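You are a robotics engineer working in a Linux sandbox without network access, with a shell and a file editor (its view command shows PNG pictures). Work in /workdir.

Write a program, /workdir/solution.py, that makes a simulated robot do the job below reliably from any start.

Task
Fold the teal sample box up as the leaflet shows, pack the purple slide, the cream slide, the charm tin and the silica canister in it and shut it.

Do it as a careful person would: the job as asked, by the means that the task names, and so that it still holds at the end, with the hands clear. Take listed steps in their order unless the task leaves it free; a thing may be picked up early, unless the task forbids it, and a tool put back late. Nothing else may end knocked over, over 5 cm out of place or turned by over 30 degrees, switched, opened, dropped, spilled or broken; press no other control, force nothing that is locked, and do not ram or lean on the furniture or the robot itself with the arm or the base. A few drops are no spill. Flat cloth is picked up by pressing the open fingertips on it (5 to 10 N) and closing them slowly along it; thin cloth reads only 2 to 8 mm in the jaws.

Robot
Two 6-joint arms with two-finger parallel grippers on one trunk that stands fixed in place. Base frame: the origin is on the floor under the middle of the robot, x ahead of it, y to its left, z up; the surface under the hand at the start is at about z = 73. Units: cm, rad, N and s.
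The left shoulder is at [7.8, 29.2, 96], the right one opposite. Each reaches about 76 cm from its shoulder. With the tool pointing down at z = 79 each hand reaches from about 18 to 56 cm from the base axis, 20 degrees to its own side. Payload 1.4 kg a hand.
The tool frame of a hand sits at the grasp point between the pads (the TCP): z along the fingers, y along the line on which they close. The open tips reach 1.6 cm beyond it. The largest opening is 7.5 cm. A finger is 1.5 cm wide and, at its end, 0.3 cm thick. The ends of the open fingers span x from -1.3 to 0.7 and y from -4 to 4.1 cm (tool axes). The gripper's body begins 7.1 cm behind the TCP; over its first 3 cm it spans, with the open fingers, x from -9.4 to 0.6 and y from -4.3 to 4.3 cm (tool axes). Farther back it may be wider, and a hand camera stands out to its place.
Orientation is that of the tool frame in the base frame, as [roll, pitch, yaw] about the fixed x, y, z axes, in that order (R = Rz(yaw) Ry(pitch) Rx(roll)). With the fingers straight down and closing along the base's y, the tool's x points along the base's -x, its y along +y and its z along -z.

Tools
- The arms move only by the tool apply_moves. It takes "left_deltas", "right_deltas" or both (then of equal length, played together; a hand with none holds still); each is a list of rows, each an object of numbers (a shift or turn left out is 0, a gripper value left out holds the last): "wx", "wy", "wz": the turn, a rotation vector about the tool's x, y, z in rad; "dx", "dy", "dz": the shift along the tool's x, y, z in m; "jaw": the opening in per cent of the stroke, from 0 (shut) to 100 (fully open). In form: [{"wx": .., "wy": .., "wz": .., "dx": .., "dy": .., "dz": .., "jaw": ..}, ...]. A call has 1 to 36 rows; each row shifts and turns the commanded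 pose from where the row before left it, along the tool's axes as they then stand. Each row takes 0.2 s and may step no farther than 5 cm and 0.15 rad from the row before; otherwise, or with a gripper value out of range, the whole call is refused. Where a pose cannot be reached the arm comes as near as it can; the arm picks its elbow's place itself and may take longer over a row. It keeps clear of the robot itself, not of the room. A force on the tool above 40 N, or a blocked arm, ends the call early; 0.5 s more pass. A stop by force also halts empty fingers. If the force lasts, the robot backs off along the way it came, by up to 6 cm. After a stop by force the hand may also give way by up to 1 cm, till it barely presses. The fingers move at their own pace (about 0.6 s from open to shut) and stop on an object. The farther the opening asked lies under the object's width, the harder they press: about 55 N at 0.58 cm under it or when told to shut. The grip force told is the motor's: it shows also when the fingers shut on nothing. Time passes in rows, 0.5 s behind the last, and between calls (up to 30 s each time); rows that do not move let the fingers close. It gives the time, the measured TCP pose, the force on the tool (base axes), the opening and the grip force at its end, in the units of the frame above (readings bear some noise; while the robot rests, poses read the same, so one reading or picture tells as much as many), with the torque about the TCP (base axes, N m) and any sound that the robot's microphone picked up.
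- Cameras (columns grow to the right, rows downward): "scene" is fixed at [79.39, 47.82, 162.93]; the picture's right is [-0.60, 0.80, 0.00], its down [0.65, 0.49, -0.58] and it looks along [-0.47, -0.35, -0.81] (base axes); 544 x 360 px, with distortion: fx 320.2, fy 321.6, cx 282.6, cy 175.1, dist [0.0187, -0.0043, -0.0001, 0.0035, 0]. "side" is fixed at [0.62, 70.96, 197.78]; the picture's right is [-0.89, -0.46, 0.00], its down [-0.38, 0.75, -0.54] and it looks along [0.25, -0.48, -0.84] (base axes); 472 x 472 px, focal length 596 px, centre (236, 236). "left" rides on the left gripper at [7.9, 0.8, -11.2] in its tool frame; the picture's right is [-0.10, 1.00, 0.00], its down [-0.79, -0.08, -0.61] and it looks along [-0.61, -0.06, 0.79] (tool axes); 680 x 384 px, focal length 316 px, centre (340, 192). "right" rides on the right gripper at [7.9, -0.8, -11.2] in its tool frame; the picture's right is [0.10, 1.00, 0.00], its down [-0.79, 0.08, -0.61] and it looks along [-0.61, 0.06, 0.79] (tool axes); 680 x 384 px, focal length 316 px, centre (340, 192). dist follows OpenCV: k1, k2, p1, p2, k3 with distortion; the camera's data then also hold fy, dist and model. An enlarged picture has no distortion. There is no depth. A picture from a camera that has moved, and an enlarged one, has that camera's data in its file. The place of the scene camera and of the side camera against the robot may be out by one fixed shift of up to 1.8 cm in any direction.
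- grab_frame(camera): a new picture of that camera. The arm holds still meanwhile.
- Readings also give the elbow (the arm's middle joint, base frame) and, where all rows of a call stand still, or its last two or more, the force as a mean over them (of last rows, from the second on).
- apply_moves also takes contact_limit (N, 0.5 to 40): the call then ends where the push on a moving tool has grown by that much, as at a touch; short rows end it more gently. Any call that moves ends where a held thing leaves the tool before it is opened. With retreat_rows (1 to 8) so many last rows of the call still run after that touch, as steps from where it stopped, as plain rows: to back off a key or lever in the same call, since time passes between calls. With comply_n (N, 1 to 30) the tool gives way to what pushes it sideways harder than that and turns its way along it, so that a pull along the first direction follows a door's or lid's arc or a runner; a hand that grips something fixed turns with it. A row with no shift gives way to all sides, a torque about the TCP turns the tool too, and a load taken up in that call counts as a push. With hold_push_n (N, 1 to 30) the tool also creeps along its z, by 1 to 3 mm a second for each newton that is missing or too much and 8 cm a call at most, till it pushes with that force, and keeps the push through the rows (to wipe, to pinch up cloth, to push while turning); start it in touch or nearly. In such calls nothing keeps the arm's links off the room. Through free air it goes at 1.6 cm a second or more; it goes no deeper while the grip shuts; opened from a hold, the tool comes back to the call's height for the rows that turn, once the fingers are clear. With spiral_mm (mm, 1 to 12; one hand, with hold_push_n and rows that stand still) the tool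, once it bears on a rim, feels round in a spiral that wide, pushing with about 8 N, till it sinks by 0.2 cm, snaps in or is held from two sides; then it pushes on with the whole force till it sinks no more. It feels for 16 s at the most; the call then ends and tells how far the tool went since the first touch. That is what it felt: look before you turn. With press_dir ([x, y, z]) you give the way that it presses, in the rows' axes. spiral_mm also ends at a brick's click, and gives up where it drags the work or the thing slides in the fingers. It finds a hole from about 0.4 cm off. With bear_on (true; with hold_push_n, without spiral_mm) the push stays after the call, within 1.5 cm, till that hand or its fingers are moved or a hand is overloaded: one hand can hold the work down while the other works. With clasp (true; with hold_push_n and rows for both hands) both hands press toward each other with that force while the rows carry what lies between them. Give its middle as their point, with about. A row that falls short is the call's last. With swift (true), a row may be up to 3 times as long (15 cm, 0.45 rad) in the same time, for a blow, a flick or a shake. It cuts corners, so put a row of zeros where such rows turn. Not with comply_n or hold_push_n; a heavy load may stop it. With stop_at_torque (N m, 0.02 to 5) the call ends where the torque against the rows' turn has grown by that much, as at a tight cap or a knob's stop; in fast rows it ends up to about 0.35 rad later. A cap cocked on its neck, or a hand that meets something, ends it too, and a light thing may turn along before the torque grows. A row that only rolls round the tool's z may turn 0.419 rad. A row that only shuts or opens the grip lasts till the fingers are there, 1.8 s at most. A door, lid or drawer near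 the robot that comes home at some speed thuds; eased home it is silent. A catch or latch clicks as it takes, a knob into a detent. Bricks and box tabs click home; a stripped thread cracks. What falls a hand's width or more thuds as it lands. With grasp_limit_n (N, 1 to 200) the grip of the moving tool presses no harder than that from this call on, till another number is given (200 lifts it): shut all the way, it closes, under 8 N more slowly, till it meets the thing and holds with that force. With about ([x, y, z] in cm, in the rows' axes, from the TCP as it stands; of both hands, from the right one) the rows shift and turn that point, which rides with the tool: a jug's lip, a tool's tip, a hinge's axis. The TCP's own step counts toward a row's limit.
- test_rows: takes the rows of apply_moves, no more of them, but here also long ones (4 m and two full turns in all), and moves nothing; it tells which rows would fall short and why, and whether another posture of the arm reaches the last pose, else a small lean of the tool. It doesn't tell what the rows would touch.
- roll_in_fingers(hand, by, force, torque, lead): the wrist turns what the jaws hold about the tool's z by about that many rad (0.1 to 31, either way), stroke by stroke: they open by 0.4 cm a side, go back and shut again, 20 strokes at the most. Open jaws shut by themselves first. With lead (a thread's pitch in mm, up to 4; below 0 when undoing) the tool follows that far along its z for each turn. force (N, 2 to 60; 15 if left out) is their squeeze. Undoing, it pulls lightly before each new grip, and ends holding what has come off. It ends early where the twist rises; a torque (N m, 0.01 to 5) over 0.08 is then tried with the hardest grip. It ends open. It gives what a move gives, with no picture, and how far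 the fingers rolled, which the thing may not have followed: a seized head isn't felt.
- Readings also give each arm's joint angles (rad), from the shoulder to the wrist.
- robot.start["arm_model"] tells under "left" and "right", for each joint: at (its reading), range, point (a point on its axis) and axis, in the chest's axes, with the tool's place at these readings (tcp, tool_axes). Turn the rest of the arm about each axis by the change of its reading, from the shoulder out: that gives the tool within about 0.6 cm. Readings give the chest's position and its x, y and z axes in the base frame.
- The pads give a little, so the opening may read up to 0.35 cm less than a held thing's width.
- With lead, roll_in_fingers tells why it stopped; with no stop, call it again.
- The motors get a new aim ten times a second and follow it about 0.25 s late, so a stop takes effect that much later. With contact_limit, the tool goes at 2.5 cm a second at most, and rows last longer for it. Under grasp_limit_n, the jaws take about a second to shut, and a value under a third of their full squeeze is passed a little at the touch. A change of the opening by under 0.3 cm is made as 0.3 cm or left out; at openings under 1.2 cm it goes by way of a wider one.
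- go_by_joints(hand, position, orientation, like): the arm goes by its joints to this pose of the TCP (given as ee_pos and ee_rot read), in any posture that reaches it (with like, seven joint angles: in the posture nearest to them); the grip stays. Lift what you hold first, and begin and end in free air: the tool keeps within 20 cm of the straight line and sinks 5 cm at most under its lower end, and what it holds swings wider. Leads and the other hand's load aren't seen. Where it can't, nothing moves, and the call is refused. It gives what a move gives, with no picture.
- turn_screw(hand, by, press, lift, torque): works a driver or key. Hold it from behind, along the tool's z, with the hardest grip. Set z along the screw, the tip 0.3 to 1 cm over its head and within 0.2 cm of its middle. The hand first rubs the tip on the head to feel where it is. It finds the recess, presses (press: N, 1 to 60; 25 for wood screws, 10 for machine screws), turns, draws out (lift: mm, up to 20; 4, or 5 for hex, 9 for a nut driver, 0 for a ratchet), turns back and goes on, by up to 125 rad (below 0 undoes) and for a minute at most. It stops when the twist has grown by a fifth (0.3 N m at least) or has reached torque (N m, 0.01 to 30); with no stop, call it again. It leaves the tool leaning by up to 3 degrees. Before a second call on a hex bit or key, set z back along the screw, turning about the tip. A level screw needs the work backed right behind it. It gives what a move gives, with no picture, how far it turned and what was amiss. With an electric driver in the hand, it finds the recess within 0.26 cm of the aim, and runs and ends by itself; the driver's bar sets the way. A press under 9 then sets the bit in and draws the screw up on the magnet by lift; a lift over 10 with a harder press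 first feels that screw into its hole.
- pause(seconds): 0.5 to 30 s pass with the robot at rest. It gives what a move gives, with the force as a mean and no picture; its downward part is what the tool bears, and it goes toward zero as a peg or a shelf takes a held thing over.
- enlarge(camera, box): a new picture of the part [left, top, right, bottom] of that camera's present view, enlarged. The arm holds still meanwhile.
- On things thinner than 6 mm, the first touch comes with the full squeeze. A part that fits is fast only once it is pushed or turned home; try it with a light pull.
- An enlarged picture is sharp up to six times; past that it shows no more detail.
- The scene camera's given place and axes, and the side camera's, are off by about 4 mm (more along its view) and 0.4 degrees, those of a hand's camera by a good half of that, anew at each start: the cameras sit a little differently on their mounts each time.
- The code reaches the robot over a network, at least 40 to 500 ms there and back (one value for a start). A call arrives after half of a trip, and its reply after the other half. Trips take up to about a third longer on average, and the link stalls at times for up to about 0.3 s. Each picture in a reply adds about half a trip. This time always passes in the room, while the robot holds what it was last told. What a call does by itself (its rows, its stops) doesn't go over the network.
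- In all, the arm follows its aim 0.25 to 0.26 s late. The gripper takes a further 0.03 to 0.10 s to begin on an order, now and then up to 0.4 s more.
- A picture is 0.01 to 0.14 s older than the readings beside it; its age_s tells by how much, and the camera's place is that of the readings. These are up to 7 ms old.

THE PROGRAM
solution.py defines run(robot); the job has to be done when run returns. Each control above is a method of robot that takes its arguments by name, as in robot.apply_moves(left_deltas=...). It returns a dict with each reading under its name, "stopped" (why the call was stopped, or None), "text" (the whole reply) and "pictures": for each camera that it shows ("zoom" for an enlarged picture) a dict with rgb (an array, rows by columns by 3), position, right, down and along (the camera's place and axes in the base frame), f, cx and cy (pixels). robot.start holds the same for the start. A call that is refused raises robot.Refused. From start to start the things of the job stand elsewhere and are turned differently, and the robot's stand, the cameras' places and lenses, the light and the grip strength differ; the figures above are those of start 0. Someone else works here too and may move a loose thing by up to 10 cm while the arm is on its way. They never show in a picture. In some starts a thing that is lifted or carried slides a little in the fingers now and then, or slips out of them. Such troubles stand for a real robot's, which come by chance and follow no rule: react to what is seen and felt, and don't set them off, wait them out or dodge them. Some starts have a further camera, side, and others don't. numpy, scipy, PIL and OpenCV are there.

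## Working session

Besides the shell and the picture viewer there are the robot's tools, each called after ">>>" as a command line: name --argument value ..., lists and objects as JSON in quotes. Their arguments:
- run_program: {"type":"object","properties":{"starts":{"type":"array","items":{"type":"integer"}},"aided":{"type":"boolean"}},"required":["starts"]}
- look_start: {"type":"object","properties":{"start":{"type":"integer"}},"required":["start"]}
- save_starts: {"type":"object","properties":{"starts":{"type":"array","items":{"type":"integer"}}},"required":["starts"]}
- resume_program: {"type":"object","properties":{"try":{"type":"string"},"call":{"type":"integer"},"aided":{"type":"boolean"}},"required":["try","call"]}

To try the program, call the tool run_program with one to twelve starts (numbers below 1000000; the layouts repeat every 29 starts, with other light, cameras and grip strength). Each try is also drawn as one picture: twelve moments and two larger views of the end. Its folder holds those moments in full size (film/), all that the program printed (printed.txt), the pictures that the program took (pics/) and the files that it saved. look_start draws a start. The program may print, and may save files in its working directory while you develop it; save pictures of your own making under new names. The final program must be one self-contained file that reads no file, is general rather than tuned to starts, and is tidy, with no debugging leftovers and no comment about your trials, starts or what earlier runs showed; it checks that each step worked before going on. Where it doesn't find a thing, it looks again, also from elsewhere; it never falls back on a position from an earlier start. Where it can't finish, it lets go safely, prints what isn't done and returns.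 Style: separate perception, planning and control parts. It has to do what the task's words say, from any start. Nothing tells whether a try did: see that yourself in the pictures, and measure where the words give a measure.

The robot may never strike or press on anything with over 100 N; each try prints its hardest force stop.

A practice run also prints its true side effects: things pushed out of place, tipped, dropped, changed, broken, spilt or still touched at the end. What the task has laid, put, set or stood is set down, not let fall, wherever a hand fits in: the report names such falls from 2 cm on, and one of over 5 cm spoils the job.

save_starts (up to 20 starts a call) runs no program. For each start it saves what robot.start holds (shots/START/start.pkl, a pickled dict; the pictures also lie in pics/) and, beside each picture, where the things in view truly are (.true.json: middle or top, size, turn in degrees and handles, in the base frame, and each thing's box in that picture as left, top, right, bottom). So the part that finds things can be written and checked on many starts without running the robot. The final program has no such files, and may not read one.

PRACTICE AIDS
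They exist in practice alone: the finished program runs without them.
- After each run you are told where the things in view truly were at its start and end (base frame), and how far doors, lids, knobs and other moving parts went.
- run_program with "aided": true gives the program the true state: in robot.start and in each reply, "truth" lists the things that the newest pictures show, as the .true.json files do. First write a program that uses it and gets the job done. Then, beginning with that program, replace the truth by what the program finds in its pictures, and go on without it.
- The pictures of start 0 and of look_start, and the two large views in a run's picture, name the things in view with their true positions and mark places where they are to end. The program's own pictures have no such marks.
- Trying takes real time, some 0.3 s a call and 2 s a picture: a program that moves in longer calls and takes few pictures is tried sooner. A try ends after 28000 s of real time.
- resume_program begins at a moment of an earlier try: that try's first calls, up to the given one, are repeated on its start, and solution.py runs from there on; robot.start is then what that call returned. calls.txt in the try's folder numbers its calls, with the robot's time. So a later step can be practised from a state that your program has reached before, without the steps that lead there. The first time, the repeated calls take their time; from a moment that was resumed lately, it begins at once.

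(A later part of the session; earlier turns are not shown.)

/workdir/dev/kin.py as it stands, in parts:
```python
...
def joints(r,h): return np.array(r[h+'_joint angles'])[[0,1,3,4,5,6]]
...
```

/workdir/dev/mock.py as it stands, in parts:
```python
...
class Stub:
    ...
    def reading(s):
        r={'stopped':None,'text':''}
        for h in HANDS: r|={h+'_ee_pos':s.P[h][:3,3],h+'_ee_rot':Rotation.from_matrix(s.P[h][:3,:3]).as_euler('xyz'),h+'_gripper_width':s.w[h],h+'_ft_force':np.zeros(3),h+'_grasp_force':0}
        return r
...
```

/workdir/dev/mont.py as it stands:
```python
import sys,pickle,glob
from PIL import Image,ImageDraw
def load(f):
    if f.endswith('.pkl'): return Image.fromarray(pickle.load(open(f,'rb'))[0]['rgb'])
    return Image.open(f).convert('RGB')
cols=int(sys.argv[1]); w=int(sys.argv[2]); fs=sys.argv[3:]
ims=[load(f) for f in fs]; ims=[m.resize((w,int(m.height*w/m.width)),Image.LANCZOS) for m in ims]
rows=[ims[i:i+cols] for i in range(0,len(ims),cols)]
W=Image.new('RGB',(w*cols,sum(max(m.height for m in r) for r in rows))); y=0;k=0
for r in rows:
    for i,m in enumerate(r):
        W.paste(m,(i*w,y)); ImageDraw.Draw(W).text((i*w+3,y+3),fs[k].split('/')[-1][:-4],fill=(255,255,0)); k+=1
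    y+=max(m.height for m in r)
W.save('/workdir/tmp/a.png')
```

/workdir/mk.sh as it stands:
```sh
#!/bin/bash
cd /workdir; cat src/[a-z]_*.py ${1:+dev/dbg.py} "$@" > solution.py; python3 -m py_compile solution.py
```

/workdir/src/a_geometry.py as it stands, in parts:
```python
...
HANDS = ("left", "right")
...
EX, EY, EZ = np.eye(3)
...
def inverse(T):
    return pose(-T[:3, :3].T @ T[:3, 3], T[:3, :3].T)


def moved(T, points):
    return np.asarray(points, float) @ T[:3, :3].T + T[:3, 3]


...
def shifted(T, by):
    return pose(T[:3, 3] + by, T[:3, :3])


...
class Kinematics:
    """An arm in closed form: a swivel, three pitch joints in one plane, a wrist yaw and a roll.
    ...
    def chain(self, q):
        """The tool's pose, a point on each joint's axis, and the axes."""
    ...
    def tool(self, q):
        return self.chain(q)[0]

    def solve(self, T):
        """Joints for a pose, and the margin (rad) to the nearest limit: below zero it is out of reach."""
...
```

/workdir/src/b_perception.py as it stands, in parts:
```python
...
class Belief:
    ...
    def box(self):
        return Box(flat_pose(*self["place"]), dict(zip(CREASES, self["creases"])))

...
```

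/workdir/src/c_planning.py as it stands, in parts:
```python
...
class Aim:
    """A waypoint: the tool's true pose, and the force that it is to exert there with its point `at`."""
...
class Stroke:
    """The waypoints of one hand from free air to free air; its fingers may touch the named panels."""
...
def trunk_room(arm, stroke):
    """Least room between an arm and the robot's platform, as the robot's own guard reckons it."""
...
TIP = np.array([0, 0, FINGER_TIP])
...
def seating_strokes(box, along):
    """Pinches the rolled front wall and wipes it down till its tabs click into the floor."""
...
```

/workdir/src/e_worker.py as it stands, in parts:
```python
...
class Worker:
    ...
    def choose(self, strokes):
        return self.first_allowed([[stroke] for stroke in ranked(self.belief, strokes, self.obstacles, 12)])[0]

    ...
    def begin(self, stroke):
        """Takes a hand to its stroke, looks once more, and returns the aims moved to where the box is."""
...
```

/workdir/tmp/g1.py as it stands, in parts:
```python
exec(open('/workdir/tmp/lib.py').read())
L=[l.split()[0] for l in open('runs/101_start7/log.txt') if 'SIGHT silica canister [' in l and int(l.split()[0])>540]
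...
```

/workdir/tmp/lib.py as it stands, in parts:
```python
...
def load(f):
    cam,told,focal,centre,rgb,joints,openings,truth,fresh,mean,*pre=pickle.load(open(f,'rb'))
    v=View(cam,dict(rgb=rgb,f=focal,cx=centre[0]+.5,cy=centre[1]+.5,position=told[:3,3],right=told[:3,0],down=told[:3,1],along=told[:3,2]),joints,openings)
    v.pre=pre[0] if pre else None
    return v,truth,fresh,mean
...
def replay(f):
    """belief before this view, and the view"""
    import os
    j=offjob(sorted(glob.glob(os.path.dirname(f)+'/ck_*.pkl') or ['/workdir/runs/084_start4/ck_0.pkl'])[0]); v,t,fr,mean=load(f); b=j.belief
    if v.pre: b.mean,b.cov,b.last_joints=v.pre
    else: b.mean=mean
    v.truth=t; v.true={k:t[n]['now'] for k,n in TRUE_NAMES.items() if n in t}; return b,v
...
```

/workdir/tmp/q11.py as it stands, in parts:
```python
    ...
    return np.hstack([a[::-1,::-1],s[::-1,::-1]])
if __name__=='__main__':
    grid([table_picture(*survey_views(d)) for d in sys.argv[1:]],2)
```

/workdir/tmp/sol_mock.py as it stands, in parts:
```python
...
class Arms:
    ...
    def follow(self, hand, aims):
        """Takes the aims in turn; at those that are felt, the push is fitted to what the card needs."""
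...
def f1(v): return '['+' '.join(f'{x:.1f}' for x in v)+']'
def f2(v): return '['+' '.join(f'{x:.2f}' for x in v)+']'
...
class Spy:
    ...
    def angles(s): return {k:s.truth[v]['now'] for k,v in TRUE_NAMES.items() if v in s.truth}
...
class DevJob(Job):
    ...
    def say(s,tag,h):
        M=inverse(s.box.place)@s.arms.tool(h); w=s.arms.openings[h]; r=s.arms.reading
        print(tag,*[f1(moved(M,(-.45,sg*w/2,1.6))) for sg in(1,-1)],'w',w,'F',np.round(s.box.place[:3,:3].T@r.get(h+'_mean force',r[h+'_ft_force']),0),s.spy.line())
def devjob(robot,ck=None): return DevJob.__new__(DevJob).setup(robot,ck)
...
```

```bash
cd /workdir && cat > tmp/g2.py <<'E'
exec(open('/workdir/tmp/lib.py').read())
out,st=pickle.load(open('/workdir/runs/103_start5/guard.pkl','rb'))
arms={h:Kinematics(st,h) for h in HANDS}
import collections
print(collections.Counter(re.sub(r'[\d.]+','#',o[4])[:90] if o[4] else None for o in out).most_common(8))
D=[]
for hand,w,A,B,t in out:
    if t:
        m=re.match(r"row (\d+)[ ,\d]*\(row (\d+): (.*?); short by ([\d.]+) cm",t)
        if not m or int(m.group(2))!=13 or 'body' not in m.group(3): continue
        T=shifted(B,float(m.group(4))*EX); D.append((hand,w,T,1))
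    else: D.append((hand,w,B,0))
print(len(D),sum(d[3] for d in D))
def room(hand,w,T):
    s=Stroke(hand,[Aim(T,w)]); s.joints=arms[hand].solve(T[None])[0]; return trunk_room(arms[hand],s)
if __name__=='__main__':
  R=np.array([room(*d[:3]) for d in D]); hit=np.array([d[3] for d in D])>0
  print('hits',np.percentile(R[hit],[0,5,25,50,75,90,95,100]),'free',np.percentile(R[~hit],[0,5,25,50,75,100]))
  for i in np.argsort(-R*hit)[:40]:
    hand,w,T,_=D[i]; q=arms[hand].solve(T)[0]; P=arms[hand].chain(q)[1]
    print(hand[0],w,f'{R[i]:.1f}','tcp',f1(T[:3,3]),'cam',f1(moved(T,(9.5,0,-12.5))),'rear',f1(moved(T,(-8.5,0,-6.5))),'wrist',f1(P[4]),'j4',f1(P[3]))
E
python3 tmp/g2.py
```

```text
[("row # (row #: the arm would meet the robot's body; short by # cm and # rad; no clear postu", 363), (None, 116), ("row # (row #: the arm would meet the robot's body; short by # cm and # rad; another postur", 1)]
480 364
hits [-3.13 -1.66 -0.49 -0.03  0.56  4.33  5.06 12.11] free [-1.76 -0.49  0.42  4.71 11.35 13.39]
r 0 12.1 tcp [12.8 -20.1 100.0] cam [6.9 -34.5 101.9] rear [11.9 -18.4 110.5] wrist [7.7 -27.6 114.6] j4 [4.6 -31.9 119.8]
r 0 11.3 tcp [12.6 -6.7 100.0] cam [-1.5 -12.8 103.2] rear [12.3 -1.2 109.2] wrist [2.7 -3.9 113.8] j4 [2.6 -2.9 121.1]
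r 7.5 9.8 tcp [16.6 -22.8 100.0] cam [4.5 -25.8 109.5] rear [22.5 -30.0 105.3] wrist [15.9 -33.9 113.1] j4 [15.4 -33.8 120.5]
r 3.5 9.8 tcp [24.6 -23.4 93.0] cam [11.4 -27.5 100.4] rear [30.2 -25.2 102.0] wrist [22.8 -28.4 109.3] j4 [19.8 -28.7 116.1]
r 3.5 8.1 tcp [21.9 -23.5 93.0] cam [11.2 -33.5 98.7] rear [28.0 -25.2 101.6] wrist [22.4 -32.3 107.8] j4 [21.4 -32.2 115.1]
r 3.5 6.9 tcp [24.3 -31.9 88.0] cam [13.0 -27.3 97.9] rear [31.7 -28.8 95.1] wrist [26.1 -24.9 103.6] j4 [25.7 -25.0 111.0]
r 7.5 6.2 tcp [24.6 -30.5 88.0] cam [12.3 -25.4 96.3] rear [31.2 -25.0 94.5] wrist [24.6 -20.1 101.7] j4 [25.0 -19.9 109.1]
r 7.5 5.9 tcp [16.3 -32.7 93.0] cam [16.4 -22.2 104.6] rear [20.2 -40.1 99.7] wrist [21.3 -35.0 109.3] j4 [22.6 -35.4 116.6]
r 7.5 5.6 tcp [25.1 -30.2 84.0] cam [12.8 -31.3 93.7] rear [31.3 -27.4 92.3] wrist [24.7 -27.4 101.0] j4 [22.8 -27.6 108.1]
r 3.5 5.4 tcp [15.4 -27.6 93.0] cam [8.9 -36.7 104.1] rear [20.8 -22.3 100.5] wrist [17.8 -26.9 110.0] j4 [17.4 -27.0 117.4]
r 3.5 5.4 tcp [10.8 -8.7 93.0] cam [-4.7 -9.6 95.7] rear [12.6 -8.5 103.5] wrist [2.7 -9.0 108.2] j4 [2.5 -8.2 115.5]
r 7.5 5.3 tcp [12.4 6.2 93.0] cam [-2.0 3.9 98.7] rear [16.3 6.2 103.0] wrist [7.6 4.6 109.5] j4 [7.6 3.3 116.7]
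r 0 5.3 tcp [22.2 -21.6 88.0] cam [13.2 -30.6 97.1] rear [29.7 -21.4 95.6] wrist [25.6 -27.4 103.8] j4 [24.9 -27.5 111.2]
r 7.5 5.2 tcp [11.4 -3.6 93.0] cam [-0.9 -0.1 102.1] rear [17.1 -6.0 101.7] wrist [10.4 -4.3 110.2] j4 [10.4 -4.3 117.6]
r 7.5 5.2 tcp [15.8 -23.2 93.0] cam [18.0 -33.1 105.0] rear [14.2 -15.2 99.9] wrist [15.3 -19.6 109.8] j4 [15.2 -19.7 117.2]
l 0 5.2 tcp [11.1 2.8 93.0] cam [-4.3 5.6 94.6] rear [12.3 3.7 103.6] wrist [2.3 5.8 107.5] j4 [2.5 6.7 114.8]
r 0 5.1 tcp [15.4 -30.9 93.0] cam [7.6 -25.4 105.5] rear [22.2 -36.0 99.5] wrist [18.7 -33.7 109.6] j4 [18.6 -33.7 117.0]
r 0 5.1 tcp [14.4 -28.9 93.0] cam [5.4 -34.0 104.8] rear [20.9 -24.2 100.0] wrist [16.6 -26.3 109.9] j4 [16.1 -26.5 117.2]
r 7.5 5.1 tcp [11.2 1.5 93.0] cam [-1.1 1.4 102.8] rear [17.8 2.7 101.3] wrist [11.3 3.0 110.1] j4 [11.4 3.2 117.5]
r 7.5 5.0 tcp [11.1 -18.7 93.0] cam [2.9 -12.6 104.9] rear [18.0 -22.9 100.0] wrist [14.4 -20.0 109.8] j4 [14.6 -19.7 117.2]
r 7.5 5.0 tcp [18.7 -27.2 93.0] cam [14.6 -19.2 105.9] rear [21.5 -35.6 99.1] wrist [19.4 -32.4 109.4] j4 [19.2 -32.4 116.8]
r 7.5 5.0 tcp [16.6 -18.4 93.0] cam [12.1 -33.2 95.7] rear [15.8 -16.3 103.5] wrist [12.6 -25.7 108.1] j4 [8.8 -28.2 113.9]
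r 7.5 4.9 tcp [19.4 -28.8 93.0] cam [20.5 -19.0 105.2] rear [16.7 -36.7 99.7] wrist [16.7 -32.3 109.6] j4 [16.0 -32.1 117.0]
r 7.5 4.9 tcp [17.1 -23.2 93.0] cam [20.6 -33.3 104.6] rear [13.0 -16.4 100.2] wrist [14.2 -21.4 109.9] j4 [13.6 -22.1 117.2]
r 0 4.8 tcp [17.8 -26.9 93.0] cam [12.8 -38.3 102.5] rear [16.5 -19.8 100.9] wrist [12.8 -25.6 109.4] j4 [10.5 -27.1 116.3]
l 0 4.8 tcp [16.5 25.9 93.0] cam [6.0 25.2 104.6] rear [23.1 31.4 99.4] wrist [17.8 32.3 108.9] j4 [17.1 32.2 116.2]
r 0 4.8 tcp [13.7 -20.7 93.0] cam [10.6 -32.4 103.0] rear [19.8 -16.0 100.4] wrist [19.4 -22.6 109.1] j4 [19.4 -22.6 116.5]
l 0 4.7 tcp [18.6 32.2 93.0] cam [18.5 18.6 101.0] rear [13.8 37.0 101.2] wrist [12.4 29.3 108.8] j4 [10.5 29.5 115.9]
r 3.5 4.7 tcp [18.3 -33.9 93.0] cam [8.4 -41.2 102.8] rear [20.6 -26.8 100.6] wrist [14.6 -29.7 109.3] j4 [11.8 -29.8 116.1]
r 7.5 4.6 tcp [13.4 -21.8 93.0] cam [20.5 -30.0 104.4] rear [11.2 -14.0 100.0] wrist [15.3 -17.5 109.5] j4 [16.1 -16.5 116.8]
r 0 4.6 tcp [11.7 -7.0 93.0] cam [1.2 -18.2 96.3] rear [10.1 -2.7 102.7] wrist [2.6 -9.1 107.5] j4 [2.9 -11.3 114.5]
r 0 4.5 tcp [25.4 -29.0 84.0] cam [12.5 -31.8 92.5] rear [31.3 -34.5 91.1] wrist [24.2 -37.9 98.7] j4 [23.3 -37.5 106.0]
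r 0 4.5 tcp [14.5 -26.4 93.0] cam [13.5 -33.5 106.9] rear [12.1 -17.1 97.7] wrist [10.9 -19.4 108.3] j4 [11.1 -18.8 115.6]
l 0 4.5 tcp [15.6 26.8 93.0] cam [8.4 31.8 106.0] rear [19.4 18.3 98.4] wrist [15.5 19.4 108.6] j4 [15.8 19.1 116.0]
r 7.5 4.4 tcp [22.5 -27.1 84.0] cam [13.4 -29.6 96.5] rear [31.0 -26.4 90.4] wrist [27.2 -27.8 100.5] j4 [27.3 -27.8 107.9]
r 0 4.4 tcp [10.3 0.4 93.0] cam [5.6 -12.7 100.4] rear [6.5 6.3 101.1] wrist [2.3 -0.9 108.2] j4 [2.6 -3.1 115.3]
r 7.5 4.3 tcp [23.3 -31.9 84.0] cam [13.5 -30.1 96.2] rear [30.8 -35.6 90.6] wrist [26.3 -35.4 100.6] j4 [26.0 -35.4 108.0]
r 0 4.3 tcp [25.1 -28.2 84.0] cam [12.2 -25.1 92.3] rear [31.0 -23.4 91.5] wrist [23.9 -20.0 99.1] j4 [23.4 -20.3 106.4]
r 0 4.2 tcp [13.8 -24.6 93.0] cam [15.3 -27.6 108.4] rear [6.5 -17.1 95.2] wrist [5.5 -17.1 106.1] j4 [5.4 -14.8 113.1]
r 0 4.1 tcp [22.4 -24.0 88.0] cam [7.4 -22.0 92.1] rear [25.4 -22.7 98.2] wrist [16.1 -21.0 103.7] j4 [14.0 -22.8 110.6]
```

```bash
cd /workdir && ls runs/102_start5/v29* runs/102_start5/v30*; cat > tmp/g3.py <<'E'
exec(open('/workdir/tmp/lib.py').read())
for f in ('v252_right','v293_right'):
    b,v=replay(f'/workdir/runs/102_start5/{f}.vw'); arm=b.arms['right']; q=v.joints['right']; T,P,A=arm.chain(q)
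    print(f2(q),'tcp',f1(T[:3,3]),'z',f2(T[:3,2]),'x',f2(T[:3,0]),'cam',f1(moved(T,(9.5,0,-12.5))),P, b['place'], np.degrees(b['right','offset']))
    s=Stroke('right',[Aim(T,0)])
    for d in ((0,0,0),(0,0,-3),(0,0,-6),(1,0,-6)):
        s.joints=arm.solve(shifted(T,d)[None])[0]; print(d,trunk_room(arm,s))
E
python3 tmp/g3.py; python3 - <<'E'
from PIL import Image
a=Image.open('/workdir/runs/102_start5/film.png'); print(a.size)
E
```

```text
runs/102_start5/v293_right.jpg
runs/102_start5/v293_right.vw
[1.01 -1.37 2.33 0.05 -0.02 1.69] tcp [22.3 2.5 81.9] z [0.31 0.44 -0.84] x [-0.59 0.79 0.20] cam [12.9 4.4 94.3] [[  5.99 -30.     0.  ]
 [  7.06 -28.31  96.  ]
 [  9.84 -23.94 121.88]
 [ 17.62 -11.68 101.27]
 [ 19.76  -8.32  95.03]
 [ 19.76  -8.32  95.03]] [ 41.39   7.26 176.97] [-0.63 -0.28  0.74  1.3   2.1  -2.71]
(0, 0, 0) 0.9219559310033709
(0, 0, -3) 0.9219559310033638
(0, 0, -6) 0.3369868519589061
(1, 0, -6) 0.3369868519598298
[0.92 -1.26 2.34 -0.11 0.29 1.57] tcp [20.5 3.4 81.3] z [0.10 0.60 -0.79] x [-0.68 0.62 0.38] cam [12.8 1.8 94.8] [[  5.99 -30.     0.  ]
 [  7.2  -28.41  96.  ]
 [ 12.07 -22.05 121.15]
 [ 19.29 -12.61  98.9 ]
 [ 21.82  -9.31  92.79]
 [ 21.82  -9.31  92.79]] [ 41.83   7.7  180.57] [-0.62 -0.25  0.73  1.3   2.06 -2.77]
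(0, 0, 0) 0.4186993077880814
(0, 0, -3) 0.4186993077880814
(0, 0, -6) 0.41869930778807785
(1, 0, -6) 0.8264051648358417
(1280, 1000)ls: cannot access 'runs/102_start5/v30*': No such file or directory
```

```bash
cd /workdir && python3 dev/ev.py 102_8 285 366 front top inner s+ s- fe+ fe- | tr '|' '\n' | cut -c1-190; grep -n "click" runs/102_start*/log.txt | grep -v "##" | cut -c1-200
```

```text
285 l [39.0 6.9 -178.0] 0 8 6 86 89 94 92 
 287 l  50 14 11 86 89 94 92 P1.5 L0.56 
 288 l  64 14 11 86 89 94 92 P2.2 L0.10 
 289 l  75 14 11 86 89 94 92 P2.4 L-0.09 
 290 l  87 14 11 86 89 94 92 P2.2 L-0.22 P1.7 L-0.26 
 292 l  43 11 9 86 89 94 92 
 295 r  43 11 8 86 89 94 92 
 298 TRY the inner wall does not stay rolled in ('front',) 1 
 301 BEGIN right m=0.00 p=[0.1 10.9 1.9] z=[0.12 -0.23 -0.97] x=[0.45 -0.86 0.26] 
 304 BEGIN left m=-0.09 p=[1.5 -15.6 9.1] z=[-0.00 0.67 -0.74] x=[1.00 0.00 0.00] 
 307 l  91 72 20 87 89 96 95 
 308 l  91 76 23 87 89 96 95 P5.2 L0.03 
 309 l  91 78 26 88 89 95 95 P5.0 L0.42 
 310 l  90 87 30 89 89 94 94 P5.9 L0.61 
 311 l  90 98 56 90 89 92 91 
 312 l  89 79 89 90 89 90 90 
 313 l  90 70 107 90 89 90 90 
 314 l  90 70 107 90 90 90 90 
 319 LOOK left 0.96 n153 err[0.3 -0.1 0.4] top76/70 inner113/107 fe+94/90 fe-93/90 
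 319 TRY the tabs do not click home () 1 
 320 BEGIN left m=-0.03 p=[-0.0 -7.3 4.1] z=[0.00 0.00 -1.00] x=[1.00 0.00 0.00] 
 322 LOOK left 0.97 n129 err[0.3 -0.2 0.4] top77/70 inner112/107 
 324 l [39.0 6.6 -178.0] 90 71 109 88 89 90 90 
 326 l [39.0 6.7 -178.0] 90 70 109 88 89 90 90 
 330 LOOK right 0.93 n148 err[0.5 -0.1 0.2] top77/70 inner101/109 
 330 TRY the tabs do not click home () 2 
 332 BEGIN left m=-0.51 p=[4.0 -7.3 4.1] z=[0.00 0.00 -1.00] x=[1.00 0.00 0.00] 
 334 LOOK left 0.94 n185 err[0.4 -0.1 0.3] top81/70 inner106/109 
 336 l [39.0 6.5 -178.0] 90 70 110 88 89 90 90 
 337 l [39.1 6.5 -178.0] 90 70 110 88 89 90 90 
 338 l  90 70 109 88 89 90 90 
 342 LOOK right 1.00 n144 err[0.4 -0.1 0.3] top78/70 inner101/109 
 342 TRY the tabs do not click home () 3 
 344 BEGIN left m=-0.63 p=[-3.6 -7.3 4.0] z=[-0.26 -0.00 -0.97] x=[0.97 -0.00 -0.26] 
 346 LOOK left 0.98 n120 err[0.4 -0.0 0.4] top82/70 inner105/109 
 348 l [39.1 6.3 -178.0] 90 72 108 88 89 90 90 
 349 l [39.2 6.2 -178.0] 90 73 107 88 89 90 90 
 350 l  90 70 109 88 89 90 90 
 354 LOOK right 0.97 n145 err[0.4 -0.0 0.3] top78/70 inner101/109 
 354 TRY the tabs do not click home () 4 
 356 BEGIN left m=-0.78 p=[0.4 -7.3 4.0] z=[-0.26 -0.00 -0.97] x=[0.97 0.00 -0.26] 
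 358 LOOK left 0.98 n133 err[0.4 0.0 0.3] top77/70 inner101/109 
 360 l [39.2 6.0 -178.0] 90 77 103 89 89 90 90 
 361 l  90 79 101 89 89 90 90 
 362 l  90 79 100 89 89 90 90
runs/102_start2/log.txt:769:374 apply_moves ['left_deltas', 'grasp_limit_n'] None ['heard: click, click'] [42.0 7.8 179.0] front=90 top=83 inner=97 s+=90 s-=90 fe+=90 fe-=90 be+=94 be-=90
runs/102_start3/log.txt:689:338 apply_moves ['left_deltas'] None ['heard: click, click'] [39.2 -7.3 0.0] front=90? top=80 inner=99 s+=90 s-=89 fe+=90? fe-=90? be+=91 be-=94
runs/102_start6/log.txt:755:367 apply_moves ['left_deltas', 'grasp_limit_n'] None ['heard: click, click'] [39.7 7.6 -179.0] front=90 top=80 inner=100 s+=90 s-=90 fe+=90 fe-=90 be+=94 be-=91
```

```bash
cd /workdir && show(){ awk -v a=$2 -v b=$3 '/^[0-9]/{n=$1} n>=a && n<=b' runs/$1/log.txt | cut -c1-140 | sed "s/apply_moves//; s/s+=.*//"; }; show 102_start8 322 327; show 102_start8 334 339;  show 102_start8 358 363; echo; show 102_start6 364 372; echo;  show 102_start2 370 378; python3 dev/mont.py 2 680 runs/102_start8/v322_left.jpg runs/102_start8/v330_right.jpg runs/102_start8/v358_left.jpg runs/102_start8/v366_*.jpg
```

```text
322 LOOK left 0.97 n129 err[0.3 -0.2 0.4] top77/70 inner112/107
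323  ['left_deltas'] None [] [39.0 6.9 -178.0] front=90 top=70 inner=107 
      l gap 0.4 1d F[-0.9 -0.2 0.8] w3.2 | r gap 0.3 0d F[0.8 0.3 0.1] w7.5
324  ['left_deltas', 'grasp_limit_n'] None [] [39.0 6.6 -178.0] front=90 top=71 inner=109 
      l gap 4.1 3d F[-0.8 1.0 18.2] w0.87 | r gap 0.3 0d F[0.2 -0.2 0.4] w7.5
325  ['left_deltas'] None [] [39.0 6.6 -178.0] front=90 top=71 inner=109 
      l gap 0.6 1d F[-3.1 1.6 1.2] w0.87 | r gap 0.3 0d F[0.7 -0.1 0.1] w7.5
326  ['left_deltas', 'grasp_limit_n'] None [] [39.0 6.7 -178.0] front=90 top=70 inner=109 
      l gap 0.4 1d F[-0.2 0.1 -1.2] w2.77 | r gap 0.3 0d F[0.3 -0.1 0.3] w7.5
327  ['left_deltas'] None [] [39.0 6.7 -178.0] front=90 top=70 inner=109 
      l gap 0.4 1d F[1.1 0.1 0.2] w7.5 | r gap 0.3 0d F[1.1 -0.1 0.3] w7.5
334 LOOK left 0.94 n185 err[0.4 -0.1 0.3] top81/70 inner106/109
335  ['left_deltas'] None [] [39.0 6.7 -178.0] front=90 top=70 inner=109 
      l gap 0.3 1d F[0.1 -0.7 1.0] w3.22 | r gap 0.3 1d F[1.2 -0.8 -0.1] w7.5
336  ['left_deltas', 'grasp_limit_n'] None [] [39.0 6.5 -178.0] front=90 top=70 inner=110 
      l gap 1.3 1d F[-0.3 1.0 7.1] w0.86 | r gap 0.3 1d F[1.1 -1.0 0.1] w7.5
337  ['left_deltas'] None [] [39.1 6.5 -178.0] front=90 top=70 inner=110 
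      l gap 0.4 1d F[-1.6 1.2 0.8] w0.86 | r gap 0.3 1d F[0.7 0.1 0.1] w7.5
338  ['left_deltas', 'grasp_limit_n'] None [] [39.1 6.5 -178.0] front=90 top=70 inner=109 
      l gap 0.5 1d F[-0.4 -0.1 -1.4] w2.76 | r gap 0.3 1d F[0.0 0.0 -0.1] w7.5
339  ['left_deltas'] None [] [39.1 6.5 -178.0] front=90 top=70 inner=109 
      l gap 0.4 1d F[0.2 0.0 -0.9] w7.5 | r gap 0.3 1d F[1.1 0.1 0.6] w7.5
358 LOOK left 0.98 n133 err[0.4 0.0 0.3] top77/70 inner101/109
359  ['left_deltas'] None [] [39.2 6.2 -178.0] front=90 top=70 inner=109 
      l gap 0.6 0d F[0.8 -0.3 1.7] w3.22 | r gap 0.2 1d F[0.2 -0.2 -0.7] w7.5
360  ['left_deltas', 'grasp_limit_n'] None [] [39.2 6.0 -178.0] front=90 top=77 inner=103 
      l gap 8.7 14d F[-0.2 -0.8 27.8] w0.9 | r gap 0.2 1d F[1.4 0.2 -0.1] w7.5
361  ['left_deltas'] None [] [39.2 6.0 -178.0] front=90 top=79 inner=101 
      l gap 0.5 1d F[-0.3 0.1 2.5] w0.9 | r gap 0.2 1d F[0.7 -0.0 -0.1] w7.5
362  ['left_deltas', 'grasp_limit_n'] None [] [39.2 6.0 -178.0] front=90 top=79 inner=100 
      l gap 0.4 1d F[0.0 0.0 -0.7] w2.79 | r gap 0.2 1d F[0.7 -0.3 0.4] w7.5
363  ['left_deltas'] None [] [39.2 6.0 -178.0] front=90 top=79 inner=100 
      l gap 0.3 1d F[0.0 -0.1 -0.9] w7.49 | r gap 0.2 1d F[0.6 -0.2 0.1] w7.5

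364  ['left_deltas'] None [] [39.7 7.6 -179.0] front=90 top=79 inner=100 
      l gap 0.3 1d F[-0.4 0.1 -0.6] w3.25 | r gap 0.2 0d F[-0.7 0.4 -0.6] w7.47
365 LOOK left 0.71 n82 err[-1.1 -0.2 -0.3] inner113/100
366  ['left_deltas'] None [] [39.7 7.6 -179.0] front=90 top=79 inner=100 
      l gap 0.3 0d F[-1.8 0.0 1.2] w3.25 | r gap 0.2 0d F[-0.2 0.7 -0.6] w7.47
367  ['left_deltas', 'grasp_limit_n'] None ['heard: click, click'] [39.7 7.6 -179.0] front=90 top=80 inner=100 
      l gap 3.8 3d F[-0.3 0.3 16.7] w0.87 | r gap 0.2 0d F[-0.3 1.2 -1.0] w7.47
368  ['left_deltas'] None [] [39.7 7.5 -179.0] front=90 top=80 inner=100 
      l gap 0.5 0d F[-3.2 0.9 1.0] w0.87 | r gap 0.2 0d F[-0.8 0.2 -0.6] w7.47
369  ['left_deltas', 'grasp_limit_n'] None [] [39.7 7.5 -179.0] front=90 top=80 inner=99 
      l gap 0.4 1d F[-0.1 -0.2 -0.9] w2.77 | r gap 0.2 0d F[-1.0 0.5 0.3] w7.47
370  ['left_deltas'] None [] [39.7 7.5 -179.0] front=90 top=80 inner=99 
      l gap 0.2 1d F[2.9 0.5 1.1] w7.49 | r gap 0.2 0d F[-0.7 0.4 -0.1] w7.47
371 test []
372  ['right_deltas'] None [] [39.7 7.5 -179.0] front=90 top=80 inner=99 
      l gap 0.2 0d F[1.3 0.1 0.4] w7.49 | r gap 0.5 0d F[-2.3 -2.0 -0.5] w7.47

370 test []
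370 ## BEGIN left m=-0.03 p=[0.0 -7.3 4.1] z=[0.00 0.00 -1.00] x=[1.00 0.00 0.00]
371  ['left_deltas'] None [] [41.9 7.7 179.0] front=90 top=70 inner=108 
      l gap 0.2 1d F[-0.9 0.3 -0.7] w3.2 | r gap 0.4 1d F[0.9 -0.1 0.2] w7.49
372 LOOK left 0.71 n83 err[-0.9 -0.3 -0.4] top76/70 inner113/108
373  ['left_deltas'] None [] [41.9 7.7 179.0] front=90 top=70 inner=108 
      l gap 0.3 1d F[4.9 -1.0 0.3] w3.2 | r gap 0.4 1d F[1.2 0.5 0.6] w7.49
374  ['left_deltas', 'grasp_limit_n'] None ['heard: click, click'] [42.0 7.8 179.0] front=90 top=83 inner=97 
      l gap 2.4 3d F[2.8 -1.5 7.6] w0.92 | r gap 0.4 1d F[0.2 -0.2 -0.5] w7.49
375  ['left_deltas'] None [] [41.4 7.9 179.0] t1 front=90 top=83 inner=97 back=-1 
      l gap 0.8 1d F[-0.3 -0.0 -2.1] w0.9 | r gap 0.4 1d F[0.6 -0.0 0.2] w7.49
376  ['left_deltas', 'grasp_limit_n'] None [] [41.5 8.0 179.0] front=90 top=82 inner=97 
      l gap 0.5 1d F[0.0 0.5 -0.6] w2.81 | r gap 0.4 1d F[-0.2 -0.2 0.5] w7.49
377  ['left_deltas'] None [] [41.5 8.0 179.0] front=90 top=82 inner=97 
      l gap 0.4 1d F[2.0 0.3 0.7] w7.51 | r gap 0.5 1d F[0.9 -0.1 0.2] w7.49
378 test []
```

View /workdir/tmp/a.png

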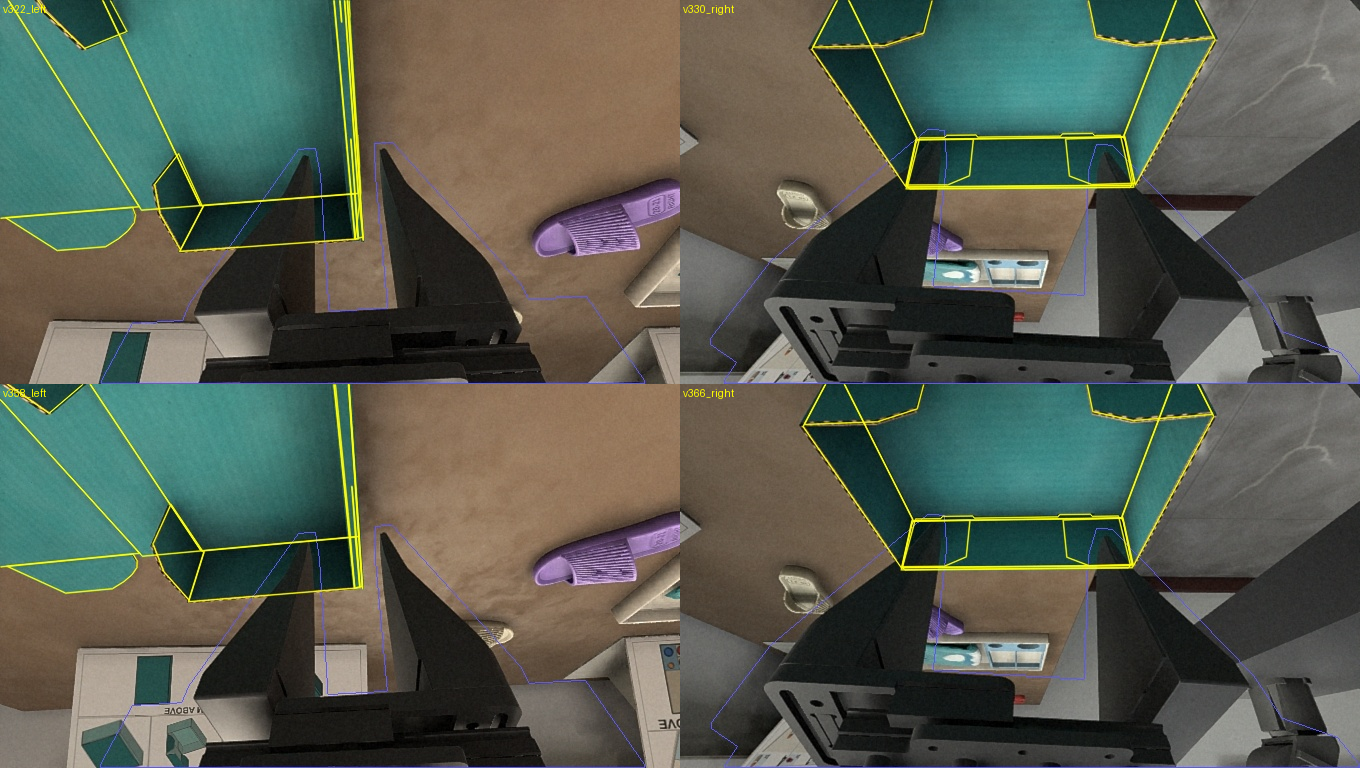

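```bash
cd /workdir && ls runs/102_start8/ck_*; cat > dev/t1.py <<'E'
def run(robot):
    j=devjob(robot,'/workdir/runs/102_start8/'+[f for f in os.listdir('/workdir/runs/102_start8') if f.startswith('ck_c319')][0])
    for grip,presses in ((18,(8,16,24,28,32)),(7,(8,14,20)),(11,(8,16,22,28)),(14,(8,16,24,28,32))):
        st=j.choose(seating_strokes(j.box,0)); aims=j.begin(st); h=st.hand
        j.arms.follow(h,aims[:2]+[replace(aims[2],grip=grip)]); j.say(f'G{grip} {j.arms.reading[h+"_grasp_force"]}',h)
        for p in presses:
            j.arms.follow(h,[replace(aims[3],push=-p*EZ,grip=grip,wait=3)]); t=j.spy.angles(); M=inverse(j.box.place)@j.arms.tool(h)
            print('  P',p,f1(moved(M,TIP)),j.arms.reading[h+'_mean force'],j.arms.reading[h+"_grasp_force"],t['front'],t['top'],t['inner'],j.arms.clicks)
        j.arms.follow(h,[replace(aims[-3],grip=grip)]+aims[-2:])
        if j.arms.clicks: break
E
./mk.sh dev/t1.py; cat dev/full.py
```

```text
runs/102_start8/ck_0.pkl
runs/102_start8/ck_1.pkl
runs/102_start8/ck_2.pkl
runs/102_start8/ck_3.pkl
runs/102_start8/ck_c136_2.pkl
runs/102_start8/ck_c158_2.pkl
runs/102_start8/ck_c180_2.pkl
runs/102_start8/ck_c202_2.pkl
runs/102_start8/ck_c236_2.pkl
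runs/102_start8/ck_c251_3.pkl
runs/102_start8/ck_c265_3.pkl
runs/102_start8/ck_c298_3.pkl
runs/102_start8/ck_c319_3.pkl
runs/102_start8/ck_c330_3.pkl
runs/102_start8/ck_c342_3.pkl
runs/102_start8/ck_c354_3.pkl
runs/102_start8/ck_c47_1.pkl
runs/102_start8/ck_c92_1.pkl
CKS=[]
def run(robot):
    st=robot.start
    if not CKS or st.get('time_s',1)==0: return devjob(robot).play()
    def off(p):
        r=pickle.load(open(p,'rb'))['reading']
        return sum(np.linalg.norm(np.subtract(r[h+'_ee_pos'],st[h+'_ee_pos'])) for h in HANDS)+abs(r['time_s']-st['time_s'])/50
    p=min(CKS,key=off); devjob(robot,p).play(int(p.split('_')[-1][:-4])+1)
```

>>> resume_program --try "102_start8" --call 319 --aided true

```text
start 8: the program ran to its end; ended at 981 s after 22 calls; force stops 0; side effects: none; picture: runs/104_start8/film.png
truly, at the start (base frame, cm): teal sample box middle [45.9, -2.9, 73.1], turned -170.0 degrees; purple slide middle [39.2, 28.6, 75.2], turned 152.0 degrees; teal sample box inside top [46.0, -3.1, 73.3], turned -170.0 degrees; cream slide middle [69.6, 29.7, 75.2], turned -18.0 degrees; charm tin middle [33.6, -37.3, 74.1], turned -136.0 degrees; silica canister middle [55.0, -44.3, 74.5], turned 54.0 degrees; teal sample box right back ear middle [34.4, -15.5, 73.1], turned to 0.0 degrees (shut 90.0, open 0.0); teal sample box right lid wing middle [37.5, -25.9, 73.1], turned to 0.0 degrees (shut 90.0, open 0.0); teal sample box right front ear middle [30.7, 4.7, 73.1], turned to -0.0 degrees (shut 90.0, open 0.0); teal sample box right side middle [32.6, -5.4, 73.1], turned to 0.0 degrees (shut 90.0, open 0.0); teal sample box back wall middle [47.9, -13.4, 73.1], turned to -0.0 degrees (shut 90.0, open 0.0); teal sample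 box lid middle [49.7, -23.3, 73.1], turned to -0.0 degrees (shut 90.0, open 0.0); teal sample box inner wall middle [42.9, 13.9, 73.1], turned to -0.0 degrees (shut 90.0, open 0.0); teal sample box wall top middle [43.5, 10.8, 73.1], turned to -0.0 degrees (shut 90.0, open 0.0); teal sample box front wall middle [44.0, 7.5, 73.1], turned to -0.0 degrees (shut 90.0, open 0.0); teal sample box lid flap middle [51.4, -32.8, 73.1], turned to -0.0 degrees (shut 90.0, open 0.0)
truly, at the end (base frame, cm): teal sample box middle [39.0, 6.4, 73.2], turned -177.0 degrees; purple slide middle [53.3, 39.2, 75.2], turned -150.0 degrees; teal sample box inside top [39.0, 6.2, 73.3], turned -177.0 degrees; cream slide middle [69.6, 29.7, 75.2], turned -18.0 degrees; charm tin middle [33.6, -37.3, 74.1], turned -136.0 degrees; silica canister middle [55.0, -44.3, 74.5], turned 54.0 degrees; teal sample box wall top middle [38.7, 13.8, 79.1], turned to 82.4 degrees (shut 90.0, open 0.0); teal sample box inner wall middle [38.7, 13.4, 76.2], turned to 96.8 degrees (shut 90.0, open 0.0); teal sample box front wall middle [38.7, 14.1, 76.1], turned to 89.6 degrees (shut 90.0, open 0.0); teal sample box left front ear middle [46.4, 14.1, 76.1], turned to 89.6 degrees (shut 90.0, open 0.0); teal sample box right front ear middle [30.9, 13.4, 76.2], turned to 89.6 degrees (shut 90.0, open 0.0); teal sample box left side middle [49.7, 6.9, 76.1], turned to 90.2 degrees (shut 90.0, open 0.0); teal sample box right side middle [28.3, 5.9, 76.1], turned to 89.0 degrees (shut 90.0, open 0.0); teal sample box right back ear middle [31.6, -1.1, 76.2], turned to 92.9 degrees (shut 90.0, open 0.0); teal sample box left back ear middle [47.0, -0.6, 76.1], turned to 89.3 degrees (shut 90.0, open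 0.0); teal sample box back wall middle [39.5, -4.2, 73.2], turned to -0.2 degrees (shut 90.0, open 0.0)
truly, parts that move: teal sample box right back ear turns from 90 (shut) to 0 (open) degrees: 0 at the start, -12.2 to 172 on the way, 92.9 at the end; teal sample box right lid wing turns from 90 (shut) to 0 (open) degrees: 0 at the start, 0 to 0.3 on the way, 0.2 at the end; teal sample box right front ear turns from 90 (shut) to 0 (open) degrees: -0 at the start, -12.1 to 172 on the way, 89.6 at the end; teal sample box right side turns from 90 (shut) to 0 (open) degrees: 0 at the start, 0 to 134.5 on the way, 89 at the end; teal sample box back wall turns from 90 (shut) to 0 (open) degrees: -0 at the start, -1.4 to 4.7 on the way, -0.2 at the end; teal sample box lid turns from 90 (shut) to 0 (open) degrees: -0 at the start, -0.1 to 0.1 on the way, 0 at the end; teal sample box inner wall turns from 90 (shut) to 0 (open) degrees: -0 at the start, -1.4 to 110.4 on the way, 96.8 at the end; teal sample box wall top turns from 90 (shut) to 0 (open) degrees: -0 at the start, -0.1 to 97.5 on the way, 82.4 at the end
G18 33.9 [-0.5 -7.6 2.6] [-0.5 -6.7 2.6] w 0.86 F [-0. -0.  0.] [39.0 6.7 -177.0] front=90 top=70 inner=110 s+=89 s-=90 fe+=90 fe-=90 be+=93 be-=90
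  P 8 [-0.0 -7.2 2.5] [0.18, -0.5, 10.04] 34.4 90.0 69.8 110.3 0
  P 16 [-0.1 -7.3 2.4] [1.31, -0.38, 18.65] 34.2 90.0 69.9 110.2 0
  P 24 [-0.0 -7.3 2.3] [0.19, -0.24, 25.38] 35.0 90.0 70.5 109.6 0
  P 28 [0.1 -7.3 2.2] [-1.47, -0.1, 29.29] 34.4 90.0 71.9 108.3 0
  P 32 [0.4 -7.5 1.8] [-0.08, -0.18, 30.86] 34.2 90.0 74.0 106.3 0
G7 6.6 [-0.5 -7.6 2.4] [-0.5 -6.6 2.4] w 0.94 F [-0.  0.  0.] [39.1 6.3 -177.0] front=90 top=76 inner=105 s+=89 s-=90 fe+=90 fe-=90 be+=93 be-=90
  P 8 [-0.1 -7.2 2.3] [1.08, -0.6, 9.27] 6.9 89.7 79.8 100.5 0
  P 14 [-0.2 -7.1 1.4] [0.24, -0.05, 9.95] 6.9 89.8 81.4 98.9 2
  P 20 [-0.2 -7.2 0.2] [-1.18, -0.33, 11.23] 6.9 89.7 83.0 97.4 2
```

```bash
cd /workdir && show(){ awk -v a=$2 -v b=$3 '/^[0-9]/{n=$1} n>=a && n<=b' runs/$1/log.txt | cut -c1-190 | sed "s/apply_moves//; s/front=.*//"; }; show 102_start3 529 548; echo; python3 dev/ev.py 102_2 515 538 | cut -c1-150; echo; python3 dev/ev.py 102_6 519 563 | cut -c1-150; ls runs/102_start3/v53* runs/102_start3/v54*
```

```text
529 LOOK right 0.93 n104 err[0.7 -0.2 -0.6] top82/87 inner97/92
529 ## SIGHT cream slide [44.2 -2.5 268.8] [43.2 -2.4 75.5 -92.0 0.0]
529 CK 7
529 ## STEP packing the charm tin
530 test []
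531  ['right_deltas'] None [] [41.8 -6.6 1.0] 
      l gap 0.5 1d F[0.9 -0.1 0.5] w7.51 | r gap 0.3 0d F[1.4 -0.6 -0.1] w7.48
532 LOOK right 0.93 n139 err[0.7 -0.2 -0.6] top82/87 inner97/92
532 ## SIGHT charm tin [25.5 -34.0 0.0] [25.0 -33.8 74.1 148.0 0.0]
532 ## CARRY charm tin [25.5 -34.0 0.0] True
533 test []
534  ['right_deltas'] None [] [41.8 -6.6 1.0] 
      l gap 0.5 1d F[1.0 0.4 0.6] w7.51 | r gap 0.1 0d F[0.1 0.1 1.3] w7.18
535 LOOK right -1.00 n0 err[0.7 -0.2 -0.6] top82/87 inner97/92
535 ## SIGHT charm tin [25.5 -34.2 0.0] [25.0 -33.8 74.1 148.0 0.0]
535 ## GRASP right m=-0.05 p=[25.3 -34.6 74.7] z=[0.00 0.00 -1.00] x=[-0.50 -0.87 0.00]
536  ['right_deltas'] stopped in row 8 (right hand): the force on the tool passed its limit at 40 N (the readings are from after the stop); the commanded pose is now the measured 
      l gap 0.5 1d F[0.2 -0.4 0.5] w7.51 | r gap 0.1 0d F[-0.1 0.9 0.6] w7.18
536 ## STOPPED stopped in row 8 (right hand): the force on the tool passed its limit at 40 N (the readings are from after the stop); the commanded pose is now the measured one
537  ['left_deltas'] None [] [41.8 -6.6 1.0] 
      l gap 0.0 0d F[0.3 0.0 0.2] w7.51 | r gap 0.0 0d F[-0.4 0.2 0.4] w7.18
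538  ['left_deltas'] None [] [41.8 -6.6 1.0] 
      l gap 0.0 0d F[0.2 -0.1 -0.2] w7.51 | r gap 0.0 0d F[-0.1 0.3 0.0] w7.18
539  ['right_deltas'] None [] [41.8 -6.6 1.0] 
      l gap 0.0 0d F[-0.1 0.2 0.2] w7.51 | r gap 0.0 0d F[0.0 0.1 -0.2] w7.48
540  ['right_deltas'] None [] [41.8 -6.6 1.0] 
      l gap 0.0 0d F[-0.8 0.4 0.0] w7.51 | r gap 0.2 0d F[1.1 0.4 -0.7] w7.48
541  ['right_deltas'] None [] [41.8 -6.6 1.0] 
      l gap 0.0 0d F[0.1 -0.0 -0.1] w7.51 | r gap 0.2 1d F[-1.4 0.7 -1.0] w7.48
542 test []
543  ['right_deltas'] None [] [41.8 -6.6 1.0] 
      l gap 0.0 0d F[-0.1 0.1 0.1] w7.51 | r gap 0.1 1d F[0.2 0.2 1.1] w7.48
544 LOOK right 0.92 n131 err[0.8 -0.3 -0.6] top82/87 inner97/92
544 ## SIGHT charm tin [25.5 -34.0 0.0] [25.0 -33.8 74.1 148.0 0.0]
544 ## CARRY charm tin [25.5 -34.0 0.0] True
545 test []
546  ['right_deltas'] None [] [41.8 -6.6 1.0] 
      l gap 0.0 0d F[0.0 -0.3 -0.1] w7.51 | r gap 0.2 0d F[-0.5 -0.3 1.1] w7.18
547 LOOK right -1.00 n0 err[0.8 -0.3 -0.6] top82/87 inner97/92
547 ## SIGHT charm tin [25.6 -34.0 0.0] [25.0 -33.8 74.1 148.0 0.0]
547 ## GRASP right m=-0.05 p=[25.3 -33.6 74.7] z=[0.00 0.00 -1.00] x=[-0.50 0.87 0.00]
548  ['right_deltas'] None [] [41.8 -6.6 1.0] 
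      l gap 0.0 0d F[0.0 -0.6 -0.3] w7.51 | r gap 0.2 1d F[-0.2 -0.7 0.3] w7.18

515 LOOK right 0.91 n200 err[-0.8 -0.2 -1.1] top82/85
515 CK 5
515 STEP packing the purple slide
520 LOOK left -1.00 n0 err[-0.8 -0.2 -1.1] top82/85
520 SIGHT purple slide [36.1 44.9 -91.0] [36.3 44.9 75.2 -91.0 0.0]
520 CARRY purple slide [36.1 44.9 -91.0] True
523 LOOK left 0.92 n67 err[-0.9 -0.1 -1.1] top82/85
523 SIGHT purple slide None [32.3 49.7 75.2 -88.0 0.0]
526 LOOK left -1.00 n0 err[-0.9 -0.1 -1.1] top82/85
526 SIGHT purple slide [32.4 50.0 -86.0] [32.3 49.7 75.2 -88.0 0.0]
526 CARRY purple slide [32.4 50.0 -86.0] True
529 LOOK left 1.00 n28 err[-0.9 -0.1 -1.0] top82/85
529 SIGHT purple slide [32.3 49.7 -88.4] [32.3 49.7 75.2 -88.0 0.0]
529 GRASP left m=-0.67 p=[30.6 49.7 74.7] z=[0.00 0.00 -1.00] x=[-1.00 -0.03 0.00]
532 HELD True 3.26
532 BEGIN left m=-0.11 p=[-0.7 -2.1 1.7] z=[0.00 0.00 -1.00] x=[1.00 -0.00 0.00]
534 LOOK left 0.85 n88 err[-0.9 -0.2 -1.1] top82/85
538 LOOK left 0.97 n93 err[-0.9 -0.1 -1.1] top82/85
538 SIGHT purple slide [45.9 9.2 -89.6] [46.4 9.5 75.5 -91.0 0.0]
538 CK 6
538 STEP packing the cream slide

519 LOOK left 0.97 n91 err[-0.9 -0.1 -0.2] top82/87 inner96/92
519 SIGHT purple slide [43.4 8.9 89.3] [44.0 9.1 75.5 89.0 0.0]
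519 CK 6
519 STEP packing the cream slide
522 LOOK left -1.00 n0 err[-0.9 -0.1 -0.2] top82/87 inner96/92 flap54/50
522 SIGHT cream slide [62.7 40.4 213.8] [63.0 40.5 75.2 -146.0 0.0]
522 CARRY cream slide [62.7 40.4 213.8] True
525 LOOK left -1.00 n0 err[-0.9 -0.1 -0.2] top82/87 inner96/92 flap54/50
525 SIGHT cream slide [62.6 40.4 212.8] [63.0 40.5 75.2 -146.0 0.0]
528 LOOK left -1.00 n0 err[-0.9 -0.1 -0.2] top82/87 inner96/92 flap54/50
528 SIGHT cream slide [62.5 40.4 212.7] [63.0 40.5 75.2 -146.0 0.0]
528 CARRY cream slide [62.5 40.4 212.7] False
531 LOOK left -1.00 n0 err[-0.9 -0.1 -0.2] top82/87 inner96/92 flap54/50
531 SIGHT cream slide [62.8 40.3 210.0] [63.0 40.5 75.2 -146.0 0.0]
531 GRASP left m=-3.05 p=[61.5 38.0 76.5] z=[0.43 0.25 -0.87] x=[-0.75 -0.43 -0.50]
534 stopped in row 7 (left hand): the held thing left the tool; the commanded pose is now the measured one 
534 HELD False 1.29
537 LOOK left -1.00 n0 err[-0.9 -0.1 -0.2] top82/87 inner96/92 flap54/50
537 SIGHT cream slide [62.4 39.5 234.5] [62.9 39.6 75.2 -126.0 0.0]
537 CARRY cream slide [62.4 39.5 234.5] False
540 LOOK left 1.00 n27 err[-0.9 -0.1 -0.2] top82/87 inner96/92 flap54/50
540 SIGHT cream slide [62.0 39.4 234.5] [62.9 39.6 75.2 -126.0 0.0]
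540 GRASP left m=-0.75 p=[60.4 40.5 74.8] z=[0.41 -0.29 -0.87] x=[-0.71 0.50 -0.50]
543 HELD True 2.96
548 LOOK left 0.85 n35 err[-0.9 -0.1 -0.2] top82/87 inner96/92 flap54/50
548 SIGHT cream slide [50.9 32.1 179.5] [51.5 32.5 75.2 180.0 0.0]
551 LOOK left 0.93 n41 err[-0.9 -0.1 -0.2] top82/87 inner96/92 flap54/50
551 SIGHT cream slide [50.9 32.2 178.8] [51.5 32.5 75.2 180.0 0.0]
551 CARRY cream slide [50.9 32.2 178.8] True
554 LOOK left 0.83 n95 err[-0.9 -0.1 -0.2] top82/87 inner96/92 flap54/50
554 SIGHT cream slide [50.9 32.3 180.5] [51.5 32.5 75.2 180.0 0.0]
554 GRASP left m=-0.50 p=[50.9 34.2 74.8] z=[0.00 -0.34 -0.94] x=[-0.01 0.94 -0.34]
557 HELD True 3.08
557 BEGIN left m=-0.01 p=[-0.4 4.0 1.8] z=[-0.34 -0.00 -0.94] x=[0.94 0.00 -0.34]
559 LOOK left 0.84 n122 err[-0.9 -0.1 -0.2] top82/87 inner96/92
563 LOOK left 0.94 n63 err[-1.0 0.1 -0.2] top82/87 inner96/92
563 SIGHT cream slide [43.6 2.8 -88.7] [44.7 3.1 75.5 -90.0 0.0]
563 CK 7
563 STEP packing the charm tin
runs/102_start3/v532_right.jpg
runs/102_start3/v532_right.vw
runs/102_start3/v535_right.jpg
runs/102_start3/v535_right.vw
runs/102_start3/v544_right.jpg
runs/102_start3/v544_right.vw
runs/102_start3/v547_right.jpg
runs/102_start3/v547_right.vw
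```

```bash
cd /workdir && python3 dev/mont.py 2 680 runs/102_start3/v532_right.jpg runs/102_start3/v535_right.jpg runs/102_start3/v547_right.jpg runs/102_start3/pics/000_scene.png; grep -n "^53[4-9] " runs/102_start3/calls.txt; grep -h "passed its limit" runs/*/log.txt | cut -c1-60 | head -20; grep -l "passed its limit" runs/*/log.txt
```

```text
534:534 1606.2 s apply_moves
535:535 1606.4 s grab_frame
536:536 1609.3 s apply_moves
537:537 1610.8 s apply_moves
538:538 1611.8 s apply_moves
539:539 1613.3 s apply_moves
133 apply_moves ['right_deltas', 'grasp_limit_n'] stopped in
133 ## STOPPED stopped in row 23 (right hand): the force on 
75 apply_moves ['left_deltas', 'grasp_limit_n'] stopped in r
75 ## STOPPED stopped in row 2 (left hand): the force on the
536 apply_moves ['right_deltas'] stopped in row 8 (right han
536 ## STOPPED stopped in row 8 (right hand): the force on t
runs/095_start3/log.txt
runs/098_start7/log.txt
runs/102_start3/log.txt
```

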